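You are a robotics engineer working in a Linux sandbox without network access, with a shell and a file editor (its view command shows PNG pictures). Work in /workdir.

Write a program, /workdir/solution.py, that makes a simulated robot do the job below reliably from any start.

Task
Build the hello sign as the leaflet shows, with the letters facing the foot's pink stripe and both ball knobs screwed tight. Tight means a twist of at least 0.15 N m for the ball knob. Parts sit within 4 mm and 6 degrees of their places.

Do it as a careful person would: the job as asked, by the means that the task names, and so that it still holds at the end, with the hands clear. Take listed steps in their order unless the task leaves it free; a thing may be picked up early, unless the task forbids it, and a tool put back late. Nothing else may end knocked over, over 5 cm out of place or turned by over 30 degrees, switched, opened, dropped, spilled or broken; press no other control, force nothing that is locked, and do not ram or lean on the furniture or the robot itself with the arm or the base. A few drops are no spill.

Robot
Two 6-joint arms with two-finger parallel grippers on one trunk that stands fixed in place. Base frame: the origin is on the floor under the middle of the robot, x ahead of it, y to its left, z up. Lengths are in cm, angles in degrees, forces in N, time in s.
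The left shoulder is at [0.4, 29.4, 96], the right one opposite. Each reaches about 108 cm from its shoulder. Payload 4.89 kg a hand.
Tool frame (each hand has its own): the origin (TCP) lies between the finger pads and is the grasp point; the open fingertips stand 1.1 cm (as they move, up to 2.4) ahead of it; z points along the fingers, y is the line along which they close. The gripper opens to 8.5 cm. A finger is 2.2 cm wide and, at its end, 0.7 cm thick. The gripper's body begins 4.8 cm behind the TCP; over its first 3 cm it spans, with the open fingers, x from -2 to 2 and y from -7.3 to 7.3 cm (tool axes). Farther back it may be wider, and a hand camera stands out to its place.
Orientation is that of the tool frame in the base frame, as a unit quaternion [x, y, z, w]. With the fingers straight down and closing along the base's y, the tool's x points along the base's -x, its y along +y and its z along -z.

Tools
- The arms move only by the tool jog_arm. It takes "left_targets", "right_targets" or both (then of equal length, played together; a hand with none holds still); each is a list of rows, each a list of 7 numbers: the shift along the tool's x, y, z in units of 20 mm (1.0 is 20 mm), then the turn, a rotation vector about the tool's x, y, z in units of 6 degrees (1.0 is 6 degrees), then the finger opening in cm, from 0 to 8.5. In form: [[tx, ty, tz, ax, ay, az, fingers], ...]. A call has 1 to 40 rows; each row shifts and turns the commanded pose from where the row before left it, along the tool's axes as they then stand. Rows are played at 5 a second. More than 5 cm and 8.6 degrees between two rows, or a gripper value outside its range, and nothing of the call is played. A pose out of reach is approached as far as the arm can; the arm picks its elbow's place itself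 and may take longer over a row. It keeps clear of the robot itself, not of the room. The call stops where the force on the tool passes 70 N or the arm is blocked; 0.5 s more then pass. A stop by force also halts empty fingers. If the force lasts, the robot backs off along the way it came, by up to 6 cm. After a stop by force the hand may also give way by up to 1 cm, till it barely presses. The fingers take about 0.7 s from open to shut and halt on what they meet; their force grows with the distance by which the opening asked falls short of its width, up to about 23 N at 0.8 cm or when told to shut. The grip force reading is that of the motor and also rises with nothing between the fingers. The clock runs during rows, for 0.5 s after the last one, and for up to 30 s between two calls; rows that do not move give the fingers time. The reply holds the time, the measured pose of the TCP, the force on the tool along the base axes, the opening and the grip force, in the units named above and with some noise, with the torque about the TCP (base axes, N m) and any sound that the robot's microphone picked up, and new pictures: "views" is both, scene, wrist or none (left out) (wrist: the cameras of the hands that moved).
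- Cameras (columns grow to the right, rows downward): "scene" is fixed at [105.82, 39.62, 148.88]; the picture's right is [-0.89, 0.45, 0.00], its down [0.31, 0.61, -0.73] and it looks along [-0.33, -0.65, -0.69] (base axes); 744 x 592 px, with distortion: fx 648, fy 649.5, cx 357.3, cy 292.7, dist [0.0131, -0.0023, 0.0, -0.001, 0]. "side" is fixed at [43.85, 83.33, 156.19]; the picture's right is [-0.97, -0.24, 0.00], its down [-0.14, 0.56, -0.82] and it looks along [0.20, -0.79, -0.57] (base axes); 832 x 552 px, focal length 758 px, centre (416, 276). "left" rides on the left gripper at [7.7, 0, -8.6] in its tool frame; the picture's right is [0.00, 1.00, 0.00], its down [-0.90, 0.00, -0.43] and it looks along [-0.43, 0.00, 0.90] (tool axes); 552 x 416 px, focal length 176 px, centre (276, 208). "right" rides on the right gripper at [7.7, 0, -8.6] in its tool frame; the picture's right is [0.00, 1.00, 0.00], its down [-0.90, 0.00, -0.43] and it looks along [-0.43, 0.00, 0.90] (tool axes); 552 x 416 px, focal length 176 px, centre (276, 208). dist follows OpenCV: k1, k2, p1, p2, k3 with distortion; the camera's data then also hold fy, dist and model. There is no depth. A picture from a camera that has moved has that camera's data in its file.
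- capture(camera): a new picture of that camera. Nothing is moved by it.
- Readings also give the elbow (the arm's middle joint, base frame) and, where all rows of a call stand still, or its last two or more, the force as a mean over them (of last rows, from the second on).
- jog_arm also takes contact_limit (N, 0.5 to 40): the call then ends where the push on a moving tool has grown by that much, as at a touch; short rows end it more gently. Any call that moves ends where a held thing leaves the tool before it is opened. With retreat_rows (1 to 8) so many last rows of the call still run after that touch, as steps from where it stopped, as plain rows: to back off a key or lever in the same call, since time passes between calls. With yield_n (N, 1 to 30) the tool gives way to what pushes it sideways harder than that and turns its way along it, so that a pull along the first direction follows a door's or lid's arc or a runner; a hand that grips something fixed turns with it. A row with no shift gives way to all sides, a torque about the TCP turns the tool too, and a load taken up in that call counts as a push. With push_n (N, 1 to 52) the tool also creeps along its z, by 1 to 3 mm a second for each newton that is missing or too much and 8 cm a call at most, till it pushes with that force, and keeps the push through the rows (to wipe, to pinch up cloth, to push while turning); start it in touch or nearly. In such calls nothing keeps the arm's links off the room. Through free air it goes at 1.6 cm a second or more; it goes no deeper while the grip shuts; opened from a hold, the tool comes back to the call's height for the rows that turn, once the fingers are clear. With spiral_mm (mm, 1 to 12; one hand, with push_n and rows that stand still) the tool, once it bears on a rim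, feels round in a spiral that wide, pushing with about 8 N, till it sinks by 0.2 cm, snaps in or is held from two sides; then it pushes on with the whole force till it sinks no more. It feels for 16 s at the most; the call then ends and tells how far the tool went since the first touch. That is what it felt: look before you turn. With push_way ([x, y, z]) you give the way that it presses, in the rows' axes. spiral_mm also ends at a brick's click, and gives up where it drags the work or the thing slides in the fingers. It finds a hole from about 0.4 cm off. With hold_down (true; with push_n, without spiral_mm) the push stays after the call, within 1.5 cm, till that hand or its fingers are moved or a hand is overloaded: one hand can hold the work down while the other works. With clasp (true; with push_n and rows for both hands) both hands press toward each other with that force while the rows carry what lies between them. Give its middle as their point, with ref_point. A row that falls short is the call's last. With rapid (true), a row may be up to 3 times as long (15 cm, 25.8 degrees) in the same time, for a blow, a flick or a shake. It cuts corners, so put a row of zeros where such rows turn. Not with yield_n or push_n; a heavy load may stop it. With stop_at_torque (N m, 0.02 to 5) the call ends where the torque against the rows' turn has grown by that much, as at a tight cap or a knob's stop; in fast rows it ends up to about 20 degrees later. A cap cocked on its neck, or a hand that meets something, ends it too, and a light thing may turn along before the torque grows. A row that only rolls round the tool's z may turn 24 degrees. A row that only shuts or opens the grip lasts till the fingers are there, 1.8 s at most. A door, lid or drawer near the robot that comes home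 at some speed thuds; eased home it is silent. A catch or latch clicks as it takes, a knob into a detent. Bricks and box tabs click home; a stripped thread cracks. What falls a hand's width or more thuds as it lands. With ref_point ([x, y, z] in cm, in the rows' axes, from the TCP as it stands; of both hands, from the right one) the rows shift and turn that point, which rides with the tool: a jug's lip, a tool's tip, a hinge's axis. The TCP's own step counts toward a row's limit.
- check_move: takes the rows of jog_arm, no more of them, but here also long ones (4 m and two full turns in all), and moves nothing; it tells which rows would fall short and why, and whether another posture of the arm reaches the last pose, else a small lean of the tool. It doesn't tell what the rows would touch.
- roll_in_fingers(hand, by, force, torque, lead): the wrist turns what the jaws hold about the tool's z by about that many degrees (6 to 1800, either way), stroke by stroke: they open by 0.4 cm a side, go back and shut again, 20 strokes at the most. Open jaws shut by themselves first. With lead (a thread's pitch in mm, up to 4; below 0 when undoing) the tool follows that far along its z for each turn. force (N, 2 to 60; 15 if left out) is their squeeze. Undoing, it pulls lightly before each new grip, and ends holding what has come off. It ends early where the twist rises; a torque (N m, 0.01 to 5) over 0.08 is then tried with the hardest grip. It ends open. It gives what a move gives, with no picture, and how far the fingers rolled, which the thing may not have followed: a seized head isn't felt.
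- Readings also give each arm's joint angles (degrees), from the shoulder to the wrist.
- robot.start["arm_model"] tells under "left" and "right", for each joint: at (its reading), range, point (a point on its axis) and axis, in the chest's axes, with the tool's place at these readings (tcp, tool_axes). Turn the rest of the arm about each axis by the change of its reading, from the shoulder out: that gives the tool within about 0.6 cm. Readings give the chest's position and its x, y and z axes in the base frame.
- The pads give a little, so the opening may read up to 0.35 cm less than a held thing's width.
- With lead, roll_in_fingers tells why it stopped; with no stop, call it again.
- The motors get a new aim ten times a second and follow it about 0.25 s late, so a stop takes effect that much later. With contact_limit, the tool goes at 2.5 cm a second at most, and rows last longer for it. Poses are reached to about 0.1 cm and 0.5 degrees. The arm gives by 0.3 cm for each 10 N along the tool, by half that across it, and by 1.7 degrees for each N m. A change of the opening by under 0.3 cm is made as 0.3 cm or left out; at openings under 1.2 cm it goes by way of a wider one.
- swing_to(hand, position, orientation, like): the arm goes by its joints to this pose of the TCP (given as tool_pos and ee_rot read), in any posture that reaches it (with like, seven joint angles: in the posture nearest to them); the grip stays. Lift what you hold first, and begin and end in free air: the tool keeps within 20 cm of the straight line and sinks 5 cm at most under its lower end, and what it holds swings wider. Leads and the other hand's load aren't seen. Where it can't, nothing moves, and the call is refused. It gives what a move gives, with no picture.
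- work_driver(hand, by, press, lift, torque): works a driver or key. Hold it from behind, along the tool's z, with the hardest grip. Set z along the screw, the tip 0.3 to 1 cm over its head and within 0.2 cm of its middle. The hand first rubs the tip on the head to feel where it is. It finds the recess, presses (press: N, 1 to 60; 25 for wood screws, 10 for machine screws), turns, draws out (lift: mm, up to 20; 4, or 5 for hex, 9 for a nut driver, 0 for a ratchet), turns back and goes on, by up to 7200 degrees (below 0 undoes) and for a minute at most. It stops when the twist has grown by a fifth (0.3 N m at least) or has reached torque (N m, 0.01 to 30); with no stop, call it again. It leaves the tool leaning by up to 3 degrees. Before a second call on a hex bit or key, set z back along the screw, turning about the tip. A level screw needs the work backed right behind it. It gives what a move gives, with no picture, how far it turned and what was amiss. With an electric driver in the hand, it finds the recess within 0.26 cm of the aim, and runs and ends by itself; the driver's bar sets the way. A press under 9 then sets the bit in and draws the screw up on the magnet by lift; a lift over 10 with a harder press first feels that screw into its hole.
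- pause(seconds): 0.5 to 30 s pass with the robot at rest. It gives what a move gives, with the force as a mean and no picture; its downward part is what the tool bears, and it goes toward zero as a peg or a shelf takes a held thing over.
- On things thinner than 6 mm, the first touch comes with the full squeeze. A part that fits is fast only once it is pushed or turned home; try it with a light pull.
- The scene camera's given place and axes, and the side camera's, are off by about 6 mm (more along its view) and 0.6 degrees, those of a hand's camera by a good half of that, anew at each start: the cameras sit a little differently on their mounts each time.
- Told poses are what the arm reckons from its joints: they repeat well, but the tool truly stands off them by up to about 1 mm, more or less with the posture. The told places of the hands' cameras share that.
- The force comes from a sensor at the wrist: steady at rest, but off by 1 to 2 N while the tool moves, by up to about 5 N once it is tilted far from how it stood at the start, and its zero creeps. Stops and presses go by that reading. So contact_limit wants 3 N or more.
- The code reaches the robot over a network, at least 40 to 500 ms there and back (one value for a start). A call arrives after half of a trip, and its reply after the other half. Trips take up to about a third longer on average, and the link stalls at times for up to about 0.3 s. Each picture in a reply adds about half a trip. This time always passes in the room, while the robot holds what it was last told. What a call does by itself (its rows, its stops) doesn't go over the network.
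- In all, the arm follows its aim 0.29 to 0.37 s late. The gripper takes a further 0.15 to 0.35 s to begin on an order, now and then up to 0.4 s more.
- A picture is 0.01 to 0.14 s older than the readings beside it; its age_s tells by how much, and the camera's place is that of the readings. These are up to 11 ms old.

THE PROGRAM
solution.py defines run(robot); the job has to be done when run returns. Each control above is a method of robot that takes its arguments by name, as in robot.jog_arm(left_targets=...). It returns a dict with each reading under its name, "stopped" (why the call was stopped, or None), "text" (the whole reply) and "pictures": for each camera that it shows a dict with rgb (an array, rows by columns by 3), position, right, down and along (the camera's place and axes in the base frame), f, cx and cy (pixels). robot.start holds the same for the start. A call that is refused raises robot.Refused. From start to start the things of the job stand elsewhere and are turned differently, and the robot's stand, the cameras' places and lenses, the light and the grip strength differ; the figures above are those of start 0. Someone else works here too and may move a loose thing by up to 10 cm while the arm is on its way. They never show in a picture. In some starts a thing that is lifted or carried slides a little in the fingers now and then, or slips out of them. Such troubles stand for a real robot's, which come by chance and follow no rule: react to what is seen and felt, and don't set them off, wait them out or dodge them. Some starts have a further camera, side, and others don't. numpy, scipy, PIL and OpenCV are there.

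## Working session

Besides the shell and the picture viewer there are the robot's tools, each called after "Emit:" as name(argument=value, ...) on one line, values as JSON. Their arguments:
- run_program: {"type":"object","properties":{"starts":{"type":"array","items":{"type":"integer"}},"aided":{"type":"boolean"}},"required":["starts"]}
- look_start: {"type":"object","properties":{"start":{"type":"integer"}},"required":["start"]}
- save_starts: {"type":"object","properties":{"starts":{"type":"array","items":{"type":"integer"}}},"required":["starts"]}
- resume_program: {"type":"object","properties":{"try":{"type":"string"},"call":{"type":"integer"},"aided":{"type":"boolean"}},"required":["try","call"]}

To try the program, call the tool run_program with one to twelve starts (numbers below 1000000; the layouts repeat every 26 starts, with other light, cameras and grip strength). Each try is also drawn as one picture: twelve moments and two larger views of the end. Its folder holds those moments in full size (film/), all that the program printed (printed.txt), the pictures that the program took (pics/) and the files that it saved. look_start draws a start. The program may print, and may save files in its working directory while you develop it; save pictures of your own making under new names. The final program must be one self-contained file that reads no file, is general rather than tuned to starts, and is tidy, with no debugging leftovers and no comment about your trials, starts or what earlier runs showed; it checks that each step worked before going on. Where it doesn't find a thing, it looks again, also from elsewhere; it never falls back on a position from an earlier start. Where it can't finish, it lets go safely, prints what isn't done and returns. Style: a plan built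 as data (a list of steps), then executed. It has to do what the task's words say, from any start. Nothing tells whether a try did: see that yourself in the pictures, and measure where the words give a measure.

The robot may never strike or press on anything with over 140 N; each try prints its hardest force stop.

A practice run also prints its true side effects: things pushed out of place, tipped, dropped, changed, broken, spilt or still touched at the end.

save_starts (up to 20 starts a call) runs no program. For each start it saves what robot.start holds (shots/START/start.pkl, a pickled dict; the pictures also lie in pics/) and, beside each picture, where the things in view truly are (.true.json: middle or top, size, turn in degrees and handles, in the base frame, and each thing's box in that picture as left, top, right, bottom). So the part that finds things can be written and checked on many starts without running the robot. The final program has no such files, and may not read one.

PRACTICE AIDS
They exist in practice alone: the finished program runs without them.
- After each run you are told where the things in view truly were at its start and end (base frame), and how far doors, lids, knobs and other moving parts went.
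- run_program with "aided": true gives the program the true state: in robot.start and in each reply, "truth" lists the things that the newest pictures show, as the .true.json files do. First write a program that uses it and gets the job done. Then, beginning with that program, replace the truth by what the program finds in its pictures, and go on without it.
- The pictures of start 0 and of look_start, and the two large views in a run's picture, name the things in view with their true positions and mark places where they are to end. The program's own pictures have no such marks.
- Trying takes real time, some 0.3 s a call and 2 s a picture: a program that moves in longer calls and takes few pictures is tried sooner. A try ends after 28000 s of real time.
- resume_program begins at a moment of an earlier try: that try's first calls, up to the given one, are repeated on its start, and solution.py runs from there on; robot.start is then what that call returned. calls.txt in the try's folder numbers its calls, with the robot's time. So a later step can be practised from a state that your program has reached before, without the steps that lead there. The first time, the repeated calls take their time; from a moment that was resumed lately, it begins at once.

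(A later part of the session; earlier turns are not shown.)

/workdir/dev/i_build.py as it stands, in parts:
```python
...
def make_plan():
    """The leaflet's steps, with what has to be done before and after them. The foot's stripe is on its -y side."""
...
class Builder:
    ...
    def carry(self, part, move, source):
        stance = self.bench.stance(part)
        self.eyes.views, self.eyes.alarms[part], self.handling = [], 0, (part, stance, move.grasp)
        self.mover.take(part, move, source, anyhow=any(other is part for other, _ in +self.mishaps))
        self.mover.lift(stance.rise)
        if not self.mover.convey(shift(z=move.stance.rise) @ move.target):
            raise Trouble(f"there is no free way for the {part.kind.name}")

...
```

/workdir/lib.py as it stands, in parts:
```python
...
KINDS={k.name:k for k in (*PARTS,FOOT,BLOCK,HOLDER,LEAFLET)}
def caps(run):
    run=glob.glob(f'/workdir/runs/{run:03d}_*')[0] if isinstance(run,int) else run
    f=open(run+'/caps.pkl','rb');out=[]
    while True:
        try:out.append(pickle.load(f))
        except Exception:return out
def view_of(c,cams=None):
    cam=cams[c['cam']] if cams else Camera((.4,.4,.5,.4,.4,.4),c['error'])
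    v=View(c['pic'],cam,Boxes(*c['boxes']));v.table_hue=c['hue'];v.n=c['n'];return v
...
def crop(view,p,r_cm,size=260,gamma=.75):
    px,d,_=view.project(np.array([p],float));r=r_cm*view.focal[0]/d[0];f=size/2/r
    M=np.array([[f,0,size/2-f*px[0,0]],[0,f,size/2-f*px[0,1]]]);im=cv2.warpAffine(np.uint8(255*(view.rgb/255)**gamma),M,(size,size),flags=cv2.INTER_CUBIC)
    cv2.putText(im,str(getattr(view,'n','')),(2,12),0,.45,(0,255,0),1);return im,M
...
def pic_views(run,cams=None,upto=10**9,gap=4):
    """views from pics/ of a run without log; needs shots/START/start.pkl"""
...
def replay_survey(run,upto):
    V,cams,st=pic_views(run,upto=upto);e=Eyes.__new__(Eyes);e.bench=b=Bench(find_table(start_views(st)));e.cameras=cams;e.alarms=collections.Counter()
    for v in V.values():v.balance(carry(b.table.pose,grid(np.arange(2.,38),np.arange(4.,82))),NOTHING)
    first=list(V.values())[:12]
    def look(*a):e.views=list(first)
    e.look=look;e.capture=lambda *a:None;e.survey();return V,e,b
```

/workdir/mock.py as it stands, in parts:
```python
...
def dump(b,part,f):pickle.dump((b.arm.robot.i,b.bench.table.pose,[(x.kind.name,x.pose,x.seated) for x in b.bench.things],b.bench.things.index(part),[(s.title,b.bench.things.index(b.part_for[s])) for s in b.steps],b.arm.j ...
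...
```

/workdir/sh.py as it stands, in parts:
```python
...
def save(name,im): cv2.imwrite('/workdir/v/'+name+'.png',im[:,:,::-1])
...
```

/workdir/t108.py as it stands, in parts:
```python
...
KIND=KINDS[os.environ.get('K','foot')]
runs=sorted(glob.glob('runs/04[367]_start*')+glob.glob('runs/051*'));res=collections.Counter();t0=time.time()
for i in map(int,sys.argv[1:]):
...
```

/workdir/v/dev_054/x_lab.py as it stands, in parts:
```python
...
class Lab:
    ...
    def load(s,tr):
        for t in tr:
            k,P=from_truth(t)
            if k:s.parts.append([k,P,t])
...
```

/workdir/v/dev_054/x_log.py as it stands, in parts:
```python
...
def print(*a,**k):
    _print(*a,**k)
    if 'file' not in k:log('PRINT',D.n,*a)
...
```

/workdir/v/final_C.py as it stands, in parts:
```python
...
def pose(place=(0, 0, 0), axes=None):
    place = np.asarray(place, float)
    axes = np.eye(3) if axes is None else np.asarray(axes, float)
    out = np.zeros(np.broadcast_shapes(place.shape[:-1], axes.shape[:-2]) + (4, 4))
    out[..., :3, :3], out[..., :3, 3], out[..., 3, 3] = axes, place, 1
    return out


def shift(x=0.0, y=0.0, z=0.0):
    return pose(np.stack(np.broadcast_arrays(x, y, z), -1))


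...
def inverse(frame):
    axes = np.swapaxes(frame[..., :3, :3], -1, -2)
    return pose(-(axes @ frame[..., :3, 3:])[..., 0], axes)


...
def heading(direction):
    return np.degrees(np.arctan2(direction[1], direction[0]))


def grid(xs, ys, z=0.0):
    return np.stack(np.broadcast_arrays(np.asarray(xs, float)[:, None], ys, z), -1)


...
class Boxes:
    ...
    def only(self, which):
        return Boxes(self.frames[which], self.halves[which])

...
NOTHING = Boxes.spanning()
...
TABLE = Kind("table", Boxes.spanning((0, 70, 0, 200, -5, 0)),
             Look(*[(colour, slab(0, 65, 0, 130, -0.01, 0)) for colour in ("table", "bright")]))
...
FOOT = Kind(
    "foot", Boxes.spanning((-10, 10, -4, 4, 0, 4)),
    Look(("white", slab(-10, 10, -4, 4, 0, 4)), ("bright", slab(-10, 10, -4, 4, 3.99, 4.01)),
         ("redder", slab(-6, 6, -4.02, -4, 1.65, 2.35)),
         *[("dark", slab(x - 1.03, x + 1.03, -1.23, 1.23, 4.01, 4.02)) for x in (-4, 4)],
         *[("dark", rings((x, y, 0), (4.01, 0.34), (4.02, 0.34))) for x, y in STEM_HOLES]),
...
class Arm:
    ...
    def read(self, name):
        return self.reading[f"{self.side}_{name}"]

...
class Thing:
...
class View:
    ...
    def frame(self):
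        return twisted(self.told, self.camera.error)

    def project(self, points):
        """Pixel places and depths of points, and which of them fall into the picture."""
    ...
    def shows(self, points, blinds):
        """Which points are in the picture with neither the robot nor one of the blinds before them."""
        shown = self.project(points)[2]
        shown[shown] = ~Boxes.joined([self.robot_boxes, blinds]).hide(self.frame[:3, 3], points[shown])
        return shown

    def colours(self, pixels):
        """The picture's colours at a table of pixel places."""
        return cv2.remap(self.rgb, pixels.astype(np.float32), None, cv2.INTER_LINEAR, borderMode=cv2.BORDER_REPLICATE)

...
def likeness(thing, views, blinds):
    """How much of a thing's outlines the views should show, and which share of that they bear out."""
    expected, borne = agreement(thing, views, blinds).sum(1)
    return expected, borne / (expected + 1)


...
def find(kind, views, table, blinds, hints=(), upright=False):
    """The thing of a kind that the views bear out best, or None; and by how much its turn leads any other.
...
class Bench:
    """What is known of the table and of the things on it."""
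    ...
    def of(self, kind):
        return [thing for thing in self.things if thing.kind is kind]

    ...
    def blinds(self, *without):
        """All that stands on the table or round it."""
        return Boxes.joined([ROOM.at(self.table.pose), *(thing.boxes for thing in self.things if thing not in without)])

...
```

Emit:
run_program(starts=[1031,1035,1036,1037,1038,1039,1040,1041,1042,1043,1044,1045])

```text
start 1031: the program ran to its end; ended at 1782 s after 694 calls; force stops 0; side effects: none; picture: runs/055_start1031/film.png
truly, at the start (base frame, cm): sign foot middle [80.0, -20.5, 76.0], turned -112.0 degrees; grooved post middle [91.1, -4.0, 75.2], turned 177.0 degrees; grooved post middle [91.3, -39.6, 75.2], turned 4.0 degrees; letter tile middle [102.0, 0.2, 75.9], turned 1.0 degrees; letter tile middle [83.9, 1.8, 74.7], turned 89.0 degrees; letter tile middle [75.4, -0.3, 76.9], turned -170.0 degrees; letter tile middle [59.2, -9.9, 75.9], turned -70.0 degrees; letter tile middle [68.3, 14.0, 75.9], turned 118.0 degrees; top rail middle [64.8, -22.5, 74.6], turned -51.0 degrees; heart topper middle [64.0, -48.7, 78.3], turned -90.0 degrees; wooden tulip middle [64.2, -43.0, 82.3], turned -90.0 degrees; wooden tulip middle [64.0, -32.0, 79.8], turned -90.0 degrees; wooden tulip middle [64.0, -37.6, 81.1], turned -90.0 degrees; ball knob middle [68.0, -13.0, 75.3], turned -26.0 degrees; ball knob middle [79.5, -40.7, 75.3], turned -116.0 degrees; tile holder middle [70.6, 0.4, 75.1], turned -87.0 degrees
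truly, at the end (base frame, cm): sign foot middle [80.0, -20.5, 76.0], turned -112.0 degrees; grooved post middle [81.5, -16.8, 87.0], turned -113.0 degrees; grooved post middle [78.5, -24.2, 87.0], turned 67.0 degrees; letter tile middle [79.9, -20.4, 79.9], turned -112.0 degrees; letter tile middle [79.9, -20.5, 83.7], turned -112.0 degrees; letter tile middle [79.9, -20.5, 87.5], turned -112.0 degrees; letter tile middle [79.9, -20.5, 91.3], turned -112.0 degrees; letter tile middle [79.9, -20.5, 95.1], turned -112.0 degrees; top rail middle [80.0, -20.5, 97.7], turned 69.0 degrees; heart topper middle [80.0, -20.4, 99.5], turned 67.0 degrees; wooden tulip middle [85.0, -13.8, 82.3], turned -66.0 degrees; wooden tulip middle [81.0, -12.5, 79.8], turned -37.0 degrees; wooden tulip middle [77.0, -27.9, 81.1], turned 77.0 degrees; ball knob middle [81.6, -16.5, 99.9], turned 65.0 degrees; ball knob middle [78.4, -24.5, 99.9], turned 67.0 degrees
Trouble while trying to plug in the left post: the post does not go home.

start 1035: the program ran to its end; ended at 1742 s after 583 calls; force stops 0; side effects: none; picture: runs/055_start1035/film.png
truly, at the start (base frame, cm): sign foot middle [76.0, 48.0, 76.0], turned 140.0 degrees; grooved post middle [69.6, 66.6, 75.2], turned -139.0 degrees; grooved post middle [88.7, 47.3, 75.2], turned 47.0 degrees; letter tile middle [52.4, 56.2, 76.9], turned -71.0 degrees; letter tile middle [47.7, 42.4, 75.9], turned -1.0 degrees; letter tile middle [61.9, 48.5, 75.9], turned 145.0 degrees; letter tile middle [37.5, 56.4, 75.9], turned -112.0 degrees; letter tile middle [46.5, 68.1, 75.9], turned -114.0 degrees; top rail middle [81.8, 28.8, 74.6], turned 126.0 degrees; heart topper middle [81.1, 14.8,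 78.3], turned -44.0 degrees; wooden tulip middle [77.2, 18.9, 82.3], turned -44.0 degrees; wooden tulip middle [69.1, 26.5, 79.8], turned -44.0 degrees; wooden tulip middle [73.2, 22.5, 81.1], turned -44.0 degrees; ball knob middle [93.2, 21.6, 75.3], turned 53.0 degrees; ball knob middle [91.2, 30.5, 75.3], turned -100.0 degrees; tile holder middle [55.5, 59.6, 75.1], turned -38.0 degrees
truly, at the end (base frame, cm): sign foot middle [76.0, 48.0, 76.0], turned 140.0 degrees; grooved post middle [79.1, 45.4, 87.0], turned 139.0 degrees; grooved post middle [72.9, 50.5, 87.0], turned -41.0 degrees; letter tile middle [76.1, 48.0, 79.9], turned 140.0 degrees; letter tile middle [76.1, 48.0, 87.5], turned 141.0 degrees; letter tile middle [76.1, 48.0, 83.7], turned 141.0 degrees; letter tile middle [76.1, 48.0, 91.3], turned 141.0 degrees; letter tile middle [76.1, 48.0, 95.1], turned 141.0 degrees; top rail middle [75.9, 47.9, 97.7], turned -39.0 degrees; heart topper middle [75.9, 47.9, 99.5], turned -41.0 degrees; wooden tulip middle [80.9, 41.1, 82.3], turned 101.0 degrees; wooden tulip middle [83.3, 44.6, 79.8], turned 156.0 degrees; wooden tulip middle [69.9, 53.1, 81.1], turned 7.0 degrees; ball knob middle [79.3, 45.2, 99.9], turned -39.0 degrees; ball knob middle [72.6, 50.7, 99.9], turned -81.0 degrees

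start 1036: the program ran to its end; ended at 1715 s after 644 calls; force stops 0; side effects: none; picture: runs/055_start1036/film.png
truly, at the start (base frame, cm): sign foot middle [69.2, 43.7, 76.0], turned -42.0 degrees; grooved post middle [60.6, 67.6, 75.2], turned -132.0 degrees; grooved post middle [87.8, 40.8, 75.2], turned 46.0 degrees; letter tile middle [47.9, 71.1, 75.9], turned -86.0 degrees; letter tile middle [49.8, 40.6, 75.9], turned 25.0 degrees; letter tile middle [41.4, 65.8, 75.9], turned 88.0 degrees; letter tile middle [53.3, 32.2, 75.9], turned -82.0 degrees; letter tile middle [58.5, 37.9, 75.9], turned -178.0 degrees; top rail middle [79.7, 26.0, 74.6], turned 170.0 degrees; heart topper middle [75.5, 15.8, 78.3], turned -41.0 degrees; wooden tulip middle [71.3, 19.7, 82.3], turned -41.0 degrees; wooden tulip middle [62.9, 26.7, 79.8], turned -41.0 degrees; wooden tulip middle [67.1, 23.0, 81.1], turned -41.0 degrees; ball knob middle [88.3, 21.8, 75.2], turned -163.0 degrees; ball knob middle [78.8, 10.0, 75.3], turned 73.0 degrees; tile holder middle [47.0, 55.5, 75.1], turned -45.0 degrees
truly, at the end (base frame, cm): sign foot middle [69.2, 43.7, 76.0], turned -42.0 degrees; grooved post middle [66.2, 46.4, 87.0], turned -43.0 degrees; grooved post middle [72.2, 41.1, 87.0], turned 138.0 degrees; letter tile middle [69.1, 43.7, 79.9], turned -42.0 degrees; letter tile middle [69.1, 43.6, 87.5], turned -41.0 degrees; letter tile middle [69.1, 43.7, 83.7], turned -41.0 degrees; letter tile middle [69.1, 43.7, 91.3], turned -41.0 degrees; letter tile middle [69.1, 43.7, 95.1], turned -41.0 degrees; top rail middle [69.1, 43.8, 97.7], turned -41.0 degrees; heart topper middle [69.1, 43.8, 99.5], turned -42.0 degrees; wooden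 tulip middle [64.6, 50.5, 82.3], turned -12.0 degrees; wooden tulip middle [62.0, 47.4, 79.8], turned 10.0 degrees; wooden tulip middle [75.2, 38.5, 81.1], turned 151.0 degrees; ball knob middle [65.9, 46.6, 99.9], turned -35.0 degrees; ball knob middle [72.5, 40.8, 99.9], turned -77.0 degrees
Trouble while trying to slide in the letter L: stopped in row 12 (left hand): the held thing left the tool; the commanded pose is now the measured one.

start 1037: the program ran to its end; ended at 1528 s after 623 calls; force stops 0; side effects: none; picture: runs/055_start1037/film.png
truly, at the start (base frame, cm): sign foot middle [81.3, -27.8, 76.0], turned -88.0 degrees; grooved post middle [95.8, -5.1, 75.2], turned -180.0 degrees; grooved post middle [96.6, -35.5, 75.2], turned -3.0 degrees; letter tile middle [67.3, -16.6, 75.9], turned -103.0 degrees; letter tile middle [72.6, 6.2, 75.9], turned -68.0 degrees; letter tile middle [90.3, -21.0, 75.9], turned 93.0 degrees; letter tile middle [104.4, -6.5, 75.9], turned -175.0 degrees; letter tile middle [80.4, -12.8, 75.9], turned -33.0 degrees; top rail middle [91.6, -45.4, 74.6], turned 92.0 degrees; heart topper middle [72.4, -53.0, 78.3], turned -90.0 degrees; wooden tulip middle [72.5, -47.3, 82.3], turned -90.0 degrees; wooden tulip middle [72.3, -36.3, 79.8], turned -90.0 degrees; wooden tulip middle [72.3, -41.9, 81.1], turned -90.0 degrees; ball knob middle [66.7, -26.5, 75.3], turned 10.0 degrees; ball knob middle [64.9, -50.6, 75.3], turned 145.0 degrees; tile holder middle [77.5, -4.0, 75.1], turned -90.0 degrees
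truly, at the end (base frame, cm): sign foot middle [81.3, -27.8, 76.0], turned -88.0 degrees; grooved post middle [81.2, -23.8, 87.0], turned -89.0 degrees; grooved post middle [81.4, -31.8, 87.0], turned 90.0 degrees; letter tile middle [81.2, -27.7, 79.9], turned -88.0 degrees; letter tile middle [81.2, -27.8, 87.5], turned -88.0 degrees; letter tile middle [81.2, -27.8, 83.7], turned -88.0 degrees; letter tile middle [81.2, -27.8, 91.3], turned -88.0 degrees; letter tile middle [81.2, -27.8, 95.1], turned -88.0 degrees; top rail middle [81.4, -27.8, 97.7], turned -88.0 degrees; heart topper middle [81.3, -27.7, 99.5], turned 91.0 degrees; wooden tulip middle [83.2, -19.7, 82.3], turned -74.0 degrees; wooden tulip middle [79.0, -20.0, 79.8], turned -105.0 degrees; wooden tulip middle [81.5, -35.8, 81.0], turned -36.0 degrees; ball knob middle [81.2, -23.4, 99.9], turned 31.0 degrees; ball knob middle [81.4, -32.1, 99.9], turned 132.0 degrees

start 1038: the program ran to its end; ended at 1546 s after 627 calls; force stops 0; side effects: none; picture: runs/055_start1038/film.png
truly, at the start (base frame, cm): sign foot middle [84.4, -20.1, 76.0], turned -92.0 degrees; grooved post middle [97.4, -0.9, 75.2], turned -179.0 degrees; grooved post middle [100.1, -37.8, 75.2], turned -2.0 degrees; letter tile middle [73.2, -24.7, 75.9], turned 150.0 degrees; letter tile middle [72.9, 9.9, 75.9], turned 42.0 degrees; letter tile middle [82.0, 0.1, 76.9], turned -127.0 degrees; letter tile middle [74.8, -15.2, 75.9], turned 121.0 degrees; letter tile middle [103.0, -0.4, 75.9], turned -62.0 degrees; top rail middle [94.5, -34.2, 74.6], turned -79.0 degrees; heart topper middle [73.1, -48.5, 78.3], turned -84.0 degrees; wooden tulip middle [72.7, -42.8, 82.3], turned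 -84.0 degrees; wooden tulip middle [71.3, -31.9, 79.8], turned -84.0 degrees; wooden tulip middle [71.9, -37.5, 81.1], turned -84.0 degrees; ball knob middle [84.5, -54.9, 75.3], turned 156.0 degrees; ball knob middle [85.7, -39.0, 75.3], turned 14.0 degrees; tulip block middle [72.2, -40.3, 75.6], turned -84.0 degrees
truly, at the end (base frame, cm): sign foot middle [84.4, -20.1, 76.0], turned -92.0 degrees; grooved post middle [84.5, -16.1, 87.0], turned -93.0 degrees; grooved post middle [84.3, -24.0, 87.0], turned 87.0 degrees; letter tile middle [84.3, -20.1, 79.9], turned -91.0 degrees; letter tile middle [84.3, -20.1, 83.7], turned -91.0 degrees; letter tile middle [84.3, -20.0, 87.5], turned -91.0 degrees; letter tile middle [84.3, -20.0, 91.3], turned -91.0 degrees; letter tile middle [84.3, -20.0, 95.1], turned -91.0 degrees; top rail middle [84.5, -20.0, 97.7], turned -91.0 degrees; heart topper middle [84.5, -20.0, 99.5], turned 89.0 degrees; wooden tulip middle [86.7, -12.1, 82.3], turned -62.0 degrees; wooden tulip middle [82.5, -12.3, 79.8], turned -31.0 degrees; wooden tulip middle [84.1, -28.0, 81.0], turned 76.0 degrees; ball knob middle [84.3, -24.3, 99.9], turned 135.0 degrees; ball knob middle [84.5, -15.7, 99.9], turned -177.0 degrees

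start 1039: the program ran to its end; ended at 1545 s after 604 calls; force stops 0; side effects: none; picture: runs/055_start1039/film.png
truly, at the start (base frame, cm): sign foot middle [76.2, -15.4, 76.0], turned -83.0 degrees; grooved post middle [90.6, -5.7, 75.2], turned 179.0 degrees; grooved post middle [90.6, -42.6, 75.2], turned 1.0 degrees; letter tile middle [63.2, -10.2, 75.9], turned 116.0 degrees; letter tile middle [64.9, 12.3, 75.9], turned 103.0 degrees; letter tile middle [97.8, -7.9, 75.9], turned 161.0 degrees; letter tile middle [72.1, 13.6, 75.9], turned 160.0 degrees; letter tile middle [85.9, -26.4, 75.9], turned 85.0 degrees; top rail middle [69.8, -55.4, 74.6], turned 180.0 degrees; heart topper middle [65.0, -48.7, 78.3], turned -75.0 degrees; wooden tulip middle [63.7, -43.1, 82.3], turned -75.0 degrees; wooden tulip middle [60.7, -32.5, 79.8], turned -75.0 degrees; wooden tulip middle [62.1, -38.0, 81.1], turned -75.0 degrees; ball knob middle [78.4, -36.0, 75.3], turned 39.0 degrees; ball knob middle [60.6, -17.6, 75.3], turned 72.0 degrees; tulip block middle [62.9, -40.7, 75.6], turned -75.0 degrees
truly, at the end (base frame, cm): sign foot middle [76.2, -15.4, 76.0], turned -82.0 degrees; grooved post middle [75.6, -11.5, 87.0], turned -82.0 degrees; grooved post middle [76.8, -19.4, 87.0], turned 96.0 degrees; letter tile middle [76.1, -15.5, 79.9], turned -82.0 degrees; letter tile middle [76.1, -15.5, 87.5], turned -82.0 degrees; letter tile middle [76.1, -15.5, 83.7], turned -82.0 degrees; letter tile middle [76.1, -15.5, 91.3], turned -82.0 degrees; letter tile middle [76.1, -15.5, 95.1], turned -82.0 degrees; top rail middle [76.2, -15.4, 97.7], turned -81.0 degrees; heart topper middle [76.2, -15.4, 99.5], turned -82.0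 degrees; wooden tulip middle [77.3, -7.2, 82.3], turned -96.0 degrees; wooden tulip middle [73.1, -8.0, 79.8], turned 23.0 degrees; wooden tulip middle [77.4, -23.5, 81.1], turned 142.0 degrees; ball knob middle [76.8, -19.8, 99.9], turned 159.0 degrees; ball knob middle [75.6, -11.1, 99.9], turned 171.0 degrees

start 1040: the program ran to its end; ended at 1864 s after 771 calls; force stops 0; side effects: none; picture: runs/055_start1040/film.png
truly, at the start (base frame, cm): sign foot middle [81.0, -16.6, 76.0], turned 12.0 degrees; grooved post middle [94.7, -9.1, 75.2], turned 179.0 degrees; grooved post middle [95.5, -41.9, 75.2], turned 0.0 degrees; letter tile middle [64.5, -18.0, 75.9], turned 99.0 degrees; letter tile middle [67.3, -27.7, 75.9], turned 105.0 degrees; letter tile middle [91.1, -3.5, 75.9], turned 89.0 degrees; letter tile middle [80.2, -28.1, 75.9], turned -84.0 degrees; letter tile middle [74.1, 12.6, 75.9], turned 170.0 degrees; top rail middle [86.7, -31.2, 74.6], turned 79.0 degrees; heart topper middle [68.5, -52.1, 78.3], turned -82.0 degrees; wooden tulip middle [67.9, -46.5, 82.3], turned -82.0 degrees; wooden tulip middle [66.3, -35.6, 79.8], turned -82.0 degrees; wooden tulip middle [67.0, -41.1, 81.1], turned -82.0 degrees; ball knob middle [78.0, -48.2, 75.3], turned 141.0 degrees; ball knob middle [76.3, -39.8, 75.3], turned -51.0 degrees; tulip block middle [67.4, -44.0, 75.6], turned -82.0 degrees
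truly, at the end (base frame, cm): sign foot middle [81.0, -16.6, 76.0], turned 12.0 degrees; grooved post middle [84.9, -15.8, 87.0], turned -168.0 degrees; grooved post middle [77.1, -17.4, 87.0], turned 10.0 degrees; letter tile middle [81.1, -16.7, 79.9], turned 12.0 degrees; letter tile middle [81.1, -16.7, 87.5], turned 12.0 degrees; letter tile middle [81.1, -16.7, 83.7], turned 12.0 degrees; letter tile middle [81.1, -16.7, 91.3], turned 12.0 degrees; letter tile middle [81.1, -16.7, 95.1], turned 12.0 degrees; top rail middle [81.0, -16.6, 97.7], turned 12.0 degrees; heart topper middle [81.0, -16.6, 99.5], turned -167.0 degrees; wooden tulip middle [72.8, -16.2, 82.3], turned -46.0 degrees; wooden tulip middle [73.8, -20.2, 79.8], turned 91.0 degrees; wooden tulip middle [89.0, -14.9, 81.1], turned 76.0 degrees; ball knob middle [76.8, -17.5, 99.9], turned -81.0 degrees; ball knob middle [85.3, -15.7, 99.9], turned -62.0 degrees
Trouble while trying to plug in the right post: stopped in row 4 (right hand): the held thing left the tool; the commanded pose is now the measured one.
Trouble while trying to plug in the right post: stopped in row 1 (right hand): the held thing left the tool; the commanded pose is now the measured one.
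Trouble while trying to plug in the yellow tulip: stopped in row 12 (right hand): the held thing left the tool; the commanded pose is now the measured one.
Trouble while trying to plug in the purple tulip: stopped in row 1 (right hand): the held thing left the tool; the commanded pose is now the measured one.

start 1041: the program ran to its end; ended at 1431 s after 581 calls; force stops 0; side effects: none; picture: runs/055_start1041/film.png
truly, at the start (base frame, cm): sign foot middle [82.0, -26.8, 76.0], turned -89.0 degrees; grooved post middle [93.6, -7.2, 75.2], turned 179.0 degrees; grooved post middle [95.1, -42.2, 75.2], turned 0.0 degrees; letter tile middle [86.0, 7.0, 75.9], turned -125.0 degrees; letter tile middle [64.0, 1.1, 74.7], turned 89.0 degrees; letter tile middle [102.1, -8.6, 75.9], turned -142.0 degrees; letter tile middle [71.5, -34.0, 75.9], turned -35.0 degrees; letter tile middle [73.2, -13.5, 75.9], turned 112.0 degrees; top rail middle [86.3, -51.9, 74.6], turned -160.0 degrees; heart topper middle [74.7, -57.8, 78.3], turned -81.0 degrees; wooden tulip middle [73.9, -52.2, 82.3], turned -81.0 degrees; wooden tulip middle [72.0, -41.3, 79.8], turned -81.0 degrees; wooden tulip middle [72.9, -46.9, 81.1], turned -81.0 degrees; ball knob middle [68.8, -20.9, 75.3], turned 158.0 degrees; ball knob middle [90.8, -36.9, 75.3], turned 27.0 degrees; tile holder middle [77.5, -4.0, 75.1], turned -90.0 degrees
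truly, at the end (base frame, cm): sign foot middle [82.0, -26.8, 76.0], turned -89.0 degrees; grooved post middle [81.9, -22.8, 87.0], turned -89.0 degrees; grooved post middle [82.1, -30.8, 87.0], turned 90.0 degrees; letter tile middle [81.9, -26.9, 79.9], turned -89.0 degrees; letter tile middle [81.9, -26.8, 87.5], turned -89.0 degrees; letter tile middle [81.9, -26.9, 83.7], turned -90.0 degrees; letter tile middle [81.9, -26.8, 91.3], turned -89.0 degrees; letter tile middle [81.9, -26.9, 95.1], turned -90.0 degrees; top rail middle [82.0, -26.8, 97.7], turned 92.0 degrees; heart topper middle [82.0, -26.9, 99.5], turned -89.0 degrees; wooden tulip middle [83.9, -18.9, 82.3], turned -85.0 degrees; wooden tulip middle [79.8, -19.1, 79.8], turned -38.0 degrees; wooden tulip middle [82.2, -34.8, 81.1], turned -61.0 degrees; ball knob middle [81.9, -22.5, 99.9], turned 133.0 degrees; ball knob middle [82.1, -31.1, 99.9], turned 168.0 degrees
Trouble while trying to plug in the heart: stopped in row 22 (right hand): the held thing left the tool; the commanded pose is now the measured one.

start 1042: the program ran to its end; ended at 1508 s after 573 calls; force stops 0; side effects: none; picture: runs/055_start1042/film.png
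truly, at the start (base frame, cm): sign foot middle [78.8, -30.1, 76.0], turned 56.0 degrees; grooved post middle [92.6, -10.8, 75.2], turned -180.0 degrees; grooved post middle [91.4, -39.4, 75.2], turned -4.0 degrees; letter tile middle [74.0, -8.4, 76.8], turned -63.0 degrees; letter tile middle [79.0, 0.3, 75.9], turned 73.0 degrees; letter tile middle [85.0, -2.5, 75.9], turned -109.0 degrees; letter tile middle [58.9, -3.1, 75.9], turned 69.0 degrees; letter tile middle [65.2, -23.4, 75.9], turned 46.0 degrees; top rail middle [74.0, -63.3, 74.6], turned 159.0 degrees; heart topper middle [64.0, -58.7, 78.3], turned -90.0 degrees; wooden tulip middle [64.2, -53.0, 82.3], turned -90.0 degrees; wooden tulip middle [64.0, -42.0, 79.8], turned -90.0 degrees; wooden tulip middle [64.0, -47.6, 81.1], turned -90.0 degrees; ball knob middle [57.9, -63.8, 75.2], turned 114.0 degrees; ball knob middle [79.6, -55.4, 75.3], turned 56.0 degrees; tulip block middle [64.0, -50.5, 75.6], turned -90.0 degrees
truly, at the end (base frame, cm): sign foot middle [78.8, -30.1, 76.0], turned 56.0 degrees; grooved post middle [81.0, -26.8, 87.0], turned -124.0 degrees; grooved post middle [76.6, -33.4, 87.0], turned 55.0 degrees; letter tile middle [79.0, -30.2, 79.9], turned 56.0 degrees; letter tile middle [78.9, -30.2, 83.7], turned 56.0 degrees; letter tile middle [78.9, -30.2, 87.5], turned 56.0 degrees; letter tile middle [78.9, -30.2, 91.3], turned 56.0 degrees; letter tile middle [78.9, -30.1, 95.1], turned 56.0 degrees; top rail middle [78.8, -30.2, 97.7], turned -123.0 degrees; heart topper middle [78.8, -30.1, 99.5], turned 54.0 degrees; wooden tulip middle [72.6, -35.6, 82.3], turned 40.0 degrees; wooden tulip middle [76.2, -37.8, 79.8], turned 86.0 degrees; wooden tulip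 middle [83.2, -23.5, 81.1], turned -40.0 degrees; ball knob middle [76.4, -33.7, 99.9], turned -79.0 degrees; ball knob middle [81.2, -26.5, 99.9], turned 133.0 degrees
Trouble while trying to put on the top rail: stopped in row 2 (right hand): the held thing left the tool; the commanded pose is now the measured one.

start 1043: the program ran to its end; ended at 2003 s after 688 calls; force stops 0; side effects: none; picture: runs/055_start1043/film.png
truly, at the start (base frame, cm): sign foot middle [74.8, -33.6, 76.0], turned -102.0 degrees; grooved post middle [89.6, -18.6, 75.2], turned 177.0 degrees; grooved post middle [90.6, -51.2, 75.2], turned -6.0 degrees; letter tile middle [84.5, -38.4, 75.9], turned -101.0 degrees; letter tile middle [74.8, 6.2, 75.9], turned 24.0 degrees; letter tile middle [98.9, -11.7, 75.9], turned 101.0 degrees; letter tile middle [66.0, -23.1, 75.9], turned -99.0 degrees; letter tile middle [77.3, -17.1, 75.9], turned -176.0 degrees; top rail middle [57.6, -41.4, 74.6], turned 93.0 degrees; heart topper middle [64.0, -58.7, 78.3], turned -90.0 degrees; wooden tulip middle [64.2, -53.0, 82.3], turned -90.0 degrees; wooden tulip middle [64.0, -42.0, 79.8], turned -90.0 degrees; wooden tulip middle [64.0, -47.6, 81.1], turned -90.0 degrees; ball knob middle [60.0, -24.4, 75.3], turned 146.0 degrees; ball knob middle [72.3, -53.0, 75.3], turned 148.0 degrees; tile holder middle [72.5, -9.0, 75.1], turned -90.0 degrees
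truly, at the end (base frame, cm): sign foot middle [74.8, -33.6, 76.0], turned -102.0 degrees; grooved post middle [75.6, -29.7, 87.0], turned -102.0 degrees; grooved post middle [74.0, -37.5, 87.0], turned 77.0 degrees; letter tile middle [74.7, -33.6, 79.9], turned -102.0 degrees; letter tile middle [74.7, -33.6, 83.7], turned -101.0 degrees; letter tile middle [74.7, -33.6, 87.5], turned -101.0 degrees; letter tile middle [74.7, -33.6, 91.3], turned -101.0 degrees; letter tile middle [74.7, -33.6, 95.1], turned -101.0 degrees; top rail middle [74.9, -33.7, 97.7], turned 79.0 degrees; heart topper middle [74.9, -33.7, 99.5], turned 78.0 degrees; wooden tulip middle [83.0, 12.5, 74.8], turned 49.0 degrees; wooden tulip middle [74.4, -25.6, 79.8], turned -60.0 degrees; wooden tulip middle [64.1, -47.7, 81.1], turned -90.0 degrees; ball knob middle [75.7, -29.4, 99.9], turned -100.0 degrees; ball knob middle [73.9, -37.8, 99.9], turned -140.0 degrees
Trouble while trying to plug in the left post: stopped in row 5 (right hand): the held thing left the tool; the commanded pose is now the measured one.
Trouble while trying to plug in the left post: stopped in row 13 (right hand): the held thing left the tool; the commanded pose is now the measured one.
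Trouble while trying to plug in the red tulip: stopped in row 4 (right hand): the held thing left the tool; the commanded pose is now the measured one.
Trouble while trying to plug in the red tulip: the red tulip is nowhere to be seen.
Trouble while trying to plug in the red tulip: the red tulip is nowhere to be seen.
Trouble while trying to plug in the red tulip: the red tulip is nowhere to be seen.
Trouble while trying to plug in the red tulip: the red tulip is nowhere to be seen.
Trouble while trying to plug in the red tulip: the red tulip is nowhere to be seen.
Not done: plug in the red tulip; plug in the purple tulip; draw the hand back

start 1044: the program ran to its end; ended at 1714 s after 651 calls; force stops 0; side effects: none; picture: runs/055_start1044/film.png
truly, at the start (base frame, cm): sign foot middle [88.7, -15.9, 76.0], turned -74.0 degrees; grooved post middle [101.4, -2.7, 75.2], turned 179.0 degrees; grooved post middle [100.1, -41.1, 75.2], turned 1.0 degrees; letter tile middle [67.3, -10.5, 75.9], turned 96.0 degrees; letter tile middle [70.0, 9.7, 75.9], turned -83.0 degrees; letter tile middle [92.3, 10.3, 75.9], turned -99.0 degrees; letter tile middle [68.2, 0.0, 75.9], turned 94.0 degrees; letter tile middle [75.8, -17.3, 75.9], turned 2.0 degrees; top rail middle [92.2, -38.1, 74.6], turned 79.0 degrees; heart topper middle [72.8, -53.2, 78.3], turned -84.0 degrees; wooden tulip middle [72.3, -47.5, 82.3], turned -84.0 degrees; wooden tulip middle [71.0, -36.6, 79.8], turned -84.0 degrees; wooden tulip middle [71.6, -42.2, 81.1], turned -84.0 degrees; ball knob middle [91.6, -49.7, 75.3], turned -106.0 degrees; ball knob middle [84.0, -31.4, 75.3], turned -149.0 degrees; tulip block middle [71.9, -45.0, 75.6], turned -84.0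 degrees
truly, at the end (base frame, cm): sign foot middle [85.6, -16.9, 76.0], turned -75.0 degrees; grooved post middle [84.5, -13.0, 87.0], turned -77.0 degrees; grooved post middle [86.6, -20.7, 87.0], turned 103.0 degrees; letter tile middle [85.5, -16.9, 79.9], turned -75.0 degrees; letter tile middle [85.5, -16.9, 87.5], turned -75.0 degrees; letter tile middle [85.5, -16.9, 83.7], turned -74.0 degrees; letter tile middle [85.5, -16.9, 91.3], turned -75.0 degrees; letter tile middle [85.5, -16.9, 95.1], turned -75.0 degrees; top rail middle [85.6, -16.9, 97.7], turned -75.0 degrees; heart topper middle [85.6, -16.9, 99.5], turned -76.0 degrees; wooden tulip middle [85.5, -8.6, 82.3], turned 0.0 degrees; wooden tulip middle [81.6, -9.9, 79.8], turned 9.0 degrees; wooden tulip middle [87.5, -24.6, 81.1], turned -9.0 degrees; ball knob middle [86.7, -21.0, 99.9], turned -76.0 degrees; ball knob middle [84.4, -12.7, 99.9], turned -78.0 degrees

start 1045: the program ran to its end; ended at 1468 s after 572 calls; force stops 0; side effects: none; picture: runs/055_start1045/film.png
truly, at the start (base frame, cm): sign foot middle [64.7, 43.5, 76.0], turned -45.0 degrees; grooved post middle [61.3, 66.5, 75.2], turned -137.0 degrees; grooved post middle [85.6, 42.7, 75.2], turned 44.0 degrees; letter tile middle [49.1, 33.4, 75.9], turned 167.0 degrees; letter tile middle [37.1, 67.6, 75.9], turned -85.0 degrees; letter tile middle [50.4, 45.6, 75.9], turned 177.0 degrees; letter tile middle [56.6, 37.8, 75.9], turned 10.0 degrees; letter tile middle [65.7, 30.9, 75.9], turned 120.0 degrees; top rail middle [79.6, 31.9, 74.6], turned 77.0 degrees; heart topper middle [74.2, 12.2, 78.3], turned -46.0 degrees; wooden tulip middle [70.4, 16.4, 82.3], turned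 -46.0 degrees; wooden tulip middle [62.6, 24.2, 79.8], turned -46.0 degrees; wooden tulip middle [66.5, 20.1, 81.1], turned -46.0 degrees; ball knob middle [72.6, 53.6, 75.3], turned -51.0 degrees; ball knob middle [82.5, 13.7, 75.3], turned 137.0 degrees; tulip block middle [68.5, 18.1, 75.6], turned -46.0 degrees
truly, at the end (base frame, cm): sign foot middle [64.7, 43.5, 76.0], turned -45.0 degrees; grooved post middle [61.9, 46.3, 87.0], turned -47.0 degrees; grooved post middle [67.5, 40.7, 87.0], turned 133.0 degrees; letter tile middle [64.6, 43.5, 79.9], turned -45.0 degrees; letter tile middle [64.6, 43.5, 87.5], turned -44.0 degrees; letter tile middle [64.6, 43.5, 83.7], turned -44.0 degrees; letter tile middle [64.6, 43.5, 91.3], turned -45.0 degrees; letter tile middle [64.6, 43.5, 95.1], turned -45.0 degrees; top rail middle [64.7, 43.4, 97.7], turned -45.0 degrees; heart topper middle [64.7, 43.4, 99.5], turned -45.0 degrees; wooden tulip middle [60.5, 50.8, 82.3], turned -84.0 degrees; wooden tulip middle [57.7, 47.5, 79.8], turned -21.0 degrees; wooden tulip middle [70.3, 37.9, 81.1], turned 144.0 degrees; ball knob middle [67.8, 40.4, 99.9], turned -105.0 degrees; ball knob middle [61.6, 46.6, 99.9], turned -172.0 degrees
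Trouble while trying to plug in the purple tulip: stopped in row 1 (left hand): the held thing left the tool; the commanded pose is now the measured one.
```

```bash
cd /workdir; ls runs/055_start1043/pics/*.png | xargs -n1 basename | sort -n | tail -110 | tr '\n' ' '
```

```text
491_right.png 492_scene.png 497_right.png 498_scene.png 507_right.png 508_scene.png 519_right.png 524_right.png 525_scene.png 534_right.png 535_scene.png 543_right.png 547_right.png 548_scene.png 559_right.png 560_scene.png 561_right.png 562_scene.png 568_right.png 569_scene.png 572_right.png 573_scene.png 576_right.png 577_scene.png 579_right.png 580_scene.png 583_right.png 584_scene.png 586_right.png 587_scene.png 588_right.png 589_scene.png 590_right.png 591_scene.png 593_right.png 594_right.png 595_scene.png 598_right.png 599_scene.png 603_right.png 604_scene.png 608_right.png 609_scene.png 611_right.png 612_scene.png 614_right.png 615_scene.png 617_right.png 618_scene.png 619_right.png 620_scene.png 621_right.png 622_scene.png 624_right.png 625_right.png 626_scene.png 630_right.png 631_scene.png 636_right.png 637_scene.png 641_right.png 642_scene.png 644_right.png 645_scene.png 647_right.png 648_scene.png 650_right.png 651_scene.png 652_right.png 653_scene.png 654_right.png 655_scene.png 657_right.png 658_right.png 659_scene.png 663_right.png 664_scene.png 667_right.png 668_scene.png 673_right.png 674_scene.png 677_right.png 678_scene.png 680_right.png 681_scene.png 684_right.png 685_scene.png 686_right.png 687_scene.png 688_right.png 689_scene.png 691_right.png 692_right.png 693_scene.png 697_right.png 698_scene.png 702_right.png 703_scene.png 705_right.png 706_scene.png 708_right.png 709_scene.png 711_right.png 712_scene.png 716_right.png 717_scene.png 718_right.png 719_scene.png 720_right.png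 721_scene.png 
```

View /workdir/runs/055_start1043/film.png

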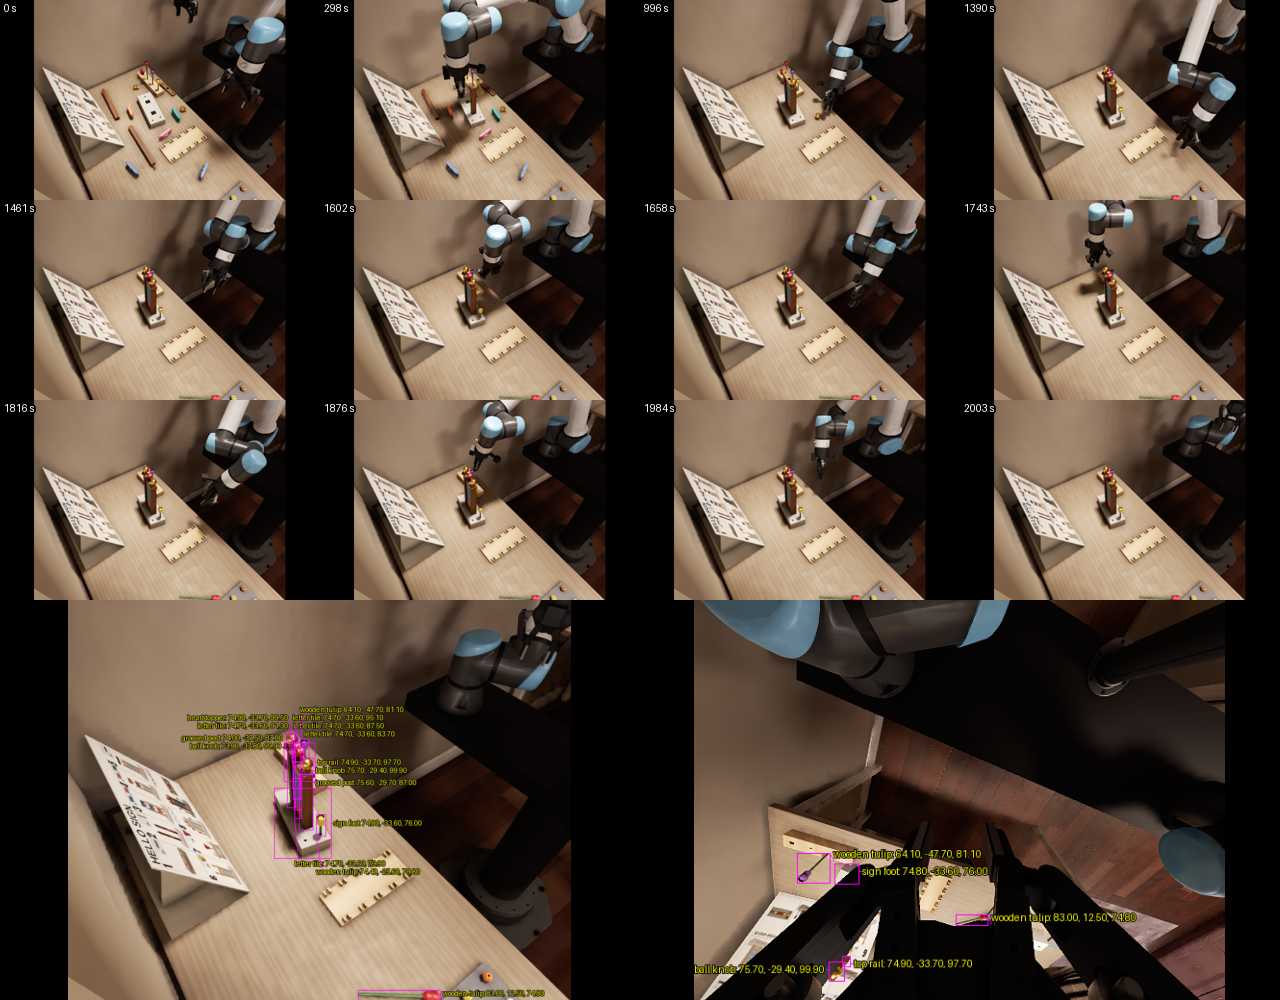

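Emit:
save_starts(starts=[1043])

```text
shots/1043: start.pkl, pics/000_scene.true.json, pics/000_right.true.json, pics/000_left.true.json, pics/000_side.true.json
```

```bash
cd /workdir && cat > t109.py <<'EOF'
exec(open('lib.py').read())
V,e,b=replay_survey('055_start1043',630)
T=b.table.pose;print('table',T[:3,3],heading(T[:3,0]),'tulip in table frame',carry(inverse(T),[(83,12.5,74.8)]))
pickle.dump((T,[(t.kind.name,t.pose) for t in b.things],{k:c.error for k,c in e.cameras.items()},{n:v.table_hue for n,v in V.items()}),open('v/s1043.pkl','wb'))
p=np.array((83,12.5,74.8));ims=[]
for n,v in V.items():
    if 540<n<626 and v.project(p[None])[2][0] and v.camera is not e.cameras['scene']:ims.append(crop(v,p,14,300)[0])
ims.append(crop(V[562],p,14,300)[0]);sh.save('a',sh.grid(ims[:15],5))
EOF
python3 t109.py; sed -n '/^def tulip/,/^TULIPS/p' dev/c_kit.py
```

```text
table [ 55.59 -68.28  74.  ] 0.016180589626697963 tulip in table frame [[27.43 80.77  0.8 ]]
def tulip(name, colour, length):
    head = length - 1.2
    lying = shift(z=1.2) @ turn(Y, 90 - np.degrees(0.9 / head)) @ shift(z=-head)
    return Kind(
        f"{name} tulip", Boxes.spanning((-1.2, 1.2, -1.2, 1.2, head - 1.2, length), (-0.3, 0.3, -0.3, 0.3, 0, head)),
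        Look((colour, rings(Z * length, (-3.1, 0.35), (-2.35, 0.95), (-1.3, 1.05), (0, 0.85))),
             ("dark", rings(0, (0, 0.08), (0.1, 0.22), (0.3, 0.3), (4, 0.3))),
             ("green", rings(0, (3.2, 0.3), (length - 3.1, 0.3)))),
        Grasps.joined([pinches([(0, 0, head - 3.9)], Y, 0.6, -Z, (45, 60, 75), 0.8),
                       pinches([(0, 0, head)], Y, 2.4, -Z, SLANTS[4:], 0.8, 1.5),
                       pinches([(0, 0, head)], Y, 2.4, -X, SLANTS, down_to(0.85), 2.0),
                       pinches([(0, 0, head - 3.9)], Y, 0.6, -X, SLANTS, down_to(0.6), 2.5)]),
        alike=ANY_TURN, rests=(lying,), lies=(shift(z=0.6), lying))


TULIPS = RED_TULIP, PURPLE_TULIP, YELLOW_TULIP = (
```

View /workdir/v/a.png

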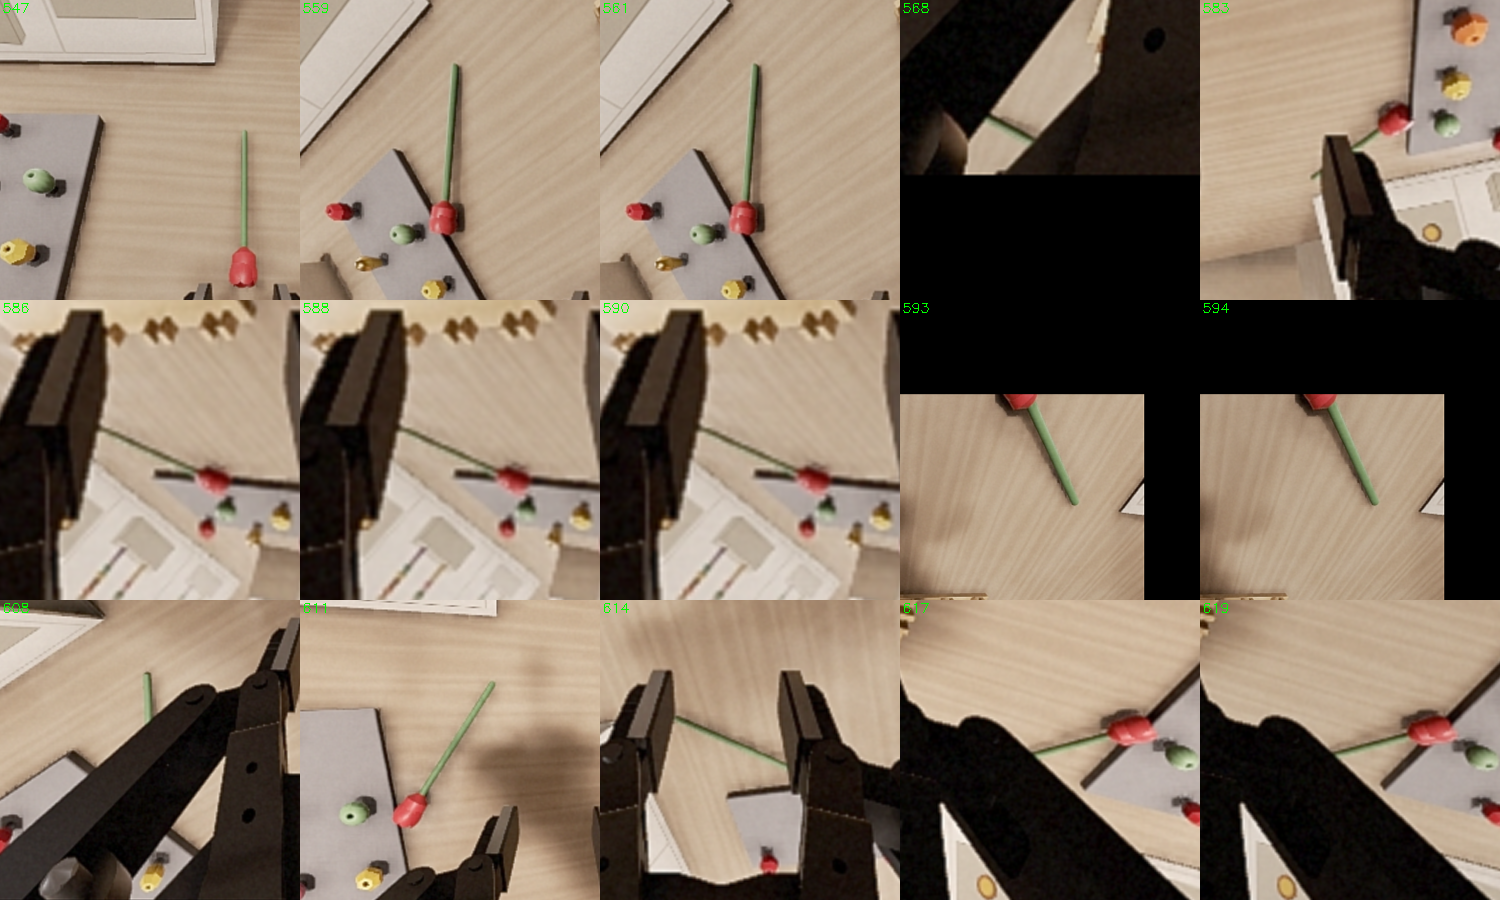

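```bash
cd /workdir && cat >> lib.py <<'EOF'
def state1043():
    T,th,err,hues=pickle.load(open('/workdir/v/s1043.pkl','rb'));V,cams,st=pic_views('055_start1043',upto=630)
    for k,c in cams.items():c.error=err[k]
    for n,v in V.items():v.table_hue=hues[n]
    b=Bench(Thing(TABLE,T));b.unknown=NOTHING;b.things=[Thing(KINDS[k],P,True) for k,P in th];F=b.of(FOOT)[0].pose;used=[]
    for s in make_plan():
        if s.kind and s.kind not in(RED_TULIP,PURPLE_TULIP):
            t=next(t for t in b.of(s.kind) if t not in used);used.append(t);t.pose=F@s.seat;t.seated=True
    return V,b,st
EOF
cat > t110.py <<'EOF'
exec(open('lib.py').read())
V,b,st=state1043();t=b.of(RED_TULIP)[0];T=b.table.pose
for name,room in(('now',ROOM),('no kit',ROOM.only([0,1,3]))):
    ROOM=room
    for ns in((559,560),(559,560,561,562,568,569,583,586),(593,594,595,608,611,614,617)):
        W=[V[n] for n in ns];f,lead=find(RED_TULIP,W,T,b.blinds(t),[T@shift(22,78)@RED_TULIP.rests[0]])
        print(name,ns,f and (carry(inverse(T),[f.middle,f.pose[:3,3]]).ravel(),round(lead),likeness(f,W,b.blinds(t))))
ims=[]
for d in sorted(glob.glob('runs/04[367]_start*')):
    C=caps(d);c=[c for c in C if len(c['things'])>17][0];T=c['table'];err=[x for x in C if len(x['things'])>17 and x['cam']!='scene'][0]['error']
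    pts=carry(T,grid(np.arange(0,40,.125),np.arange(78,100,.125),1.0));W=[view_of(dict(x,error=err)) for x in C[:12] if x['cam']!='scene']
    v=max(W,key=lambda v:v.shows(pts[::8,::8],NOTHING).mean()/np.linalg.norm(v.frame[:3,3]-pts[160,80])**.5);im=np.uint8(v.colours(v.project(pts)[0])).copy()
    for y in(85,90):im[:,int((y-78)*8)][::3]=(255,0,0)
    cv2.putText(im,d[14:],(2,12),0,.45,(0,255,0),1);ims.append(im)
sh.save('a',sh.grid(ims,9))
EOF
python3 t110.py
```

```text
now (559, 560) None
now (559, 560, 561, 562, 568, 569, 583, 586) None
now (593, 594, 595, 608, 611, 614, 617) None
no kit (559, 560) (array([22.2 , 84.85,  1.2 , 33.47, 76.26,  0.3 ]), 92, (np.float64(153.53202620314954), np.float64(0.9120570599011324)))
no kit (559, 560, 561, 562, 568, 569, 583, 586) (array([22.22, 84.85,  1.2 , 33.48, 76.24,  0.3 ]), 95, (np.float64(395.537892284406), np.float64(0.9148242974419167)))
no kit (593, 594, 595, 608, 611, 614, 617) (array([22.24, 84.85,  1.2 , 33.47, 76.21,  0.3 ]), 233, (np.float64(392.6428818268724), np.float64(0.9232013900410663)))
```

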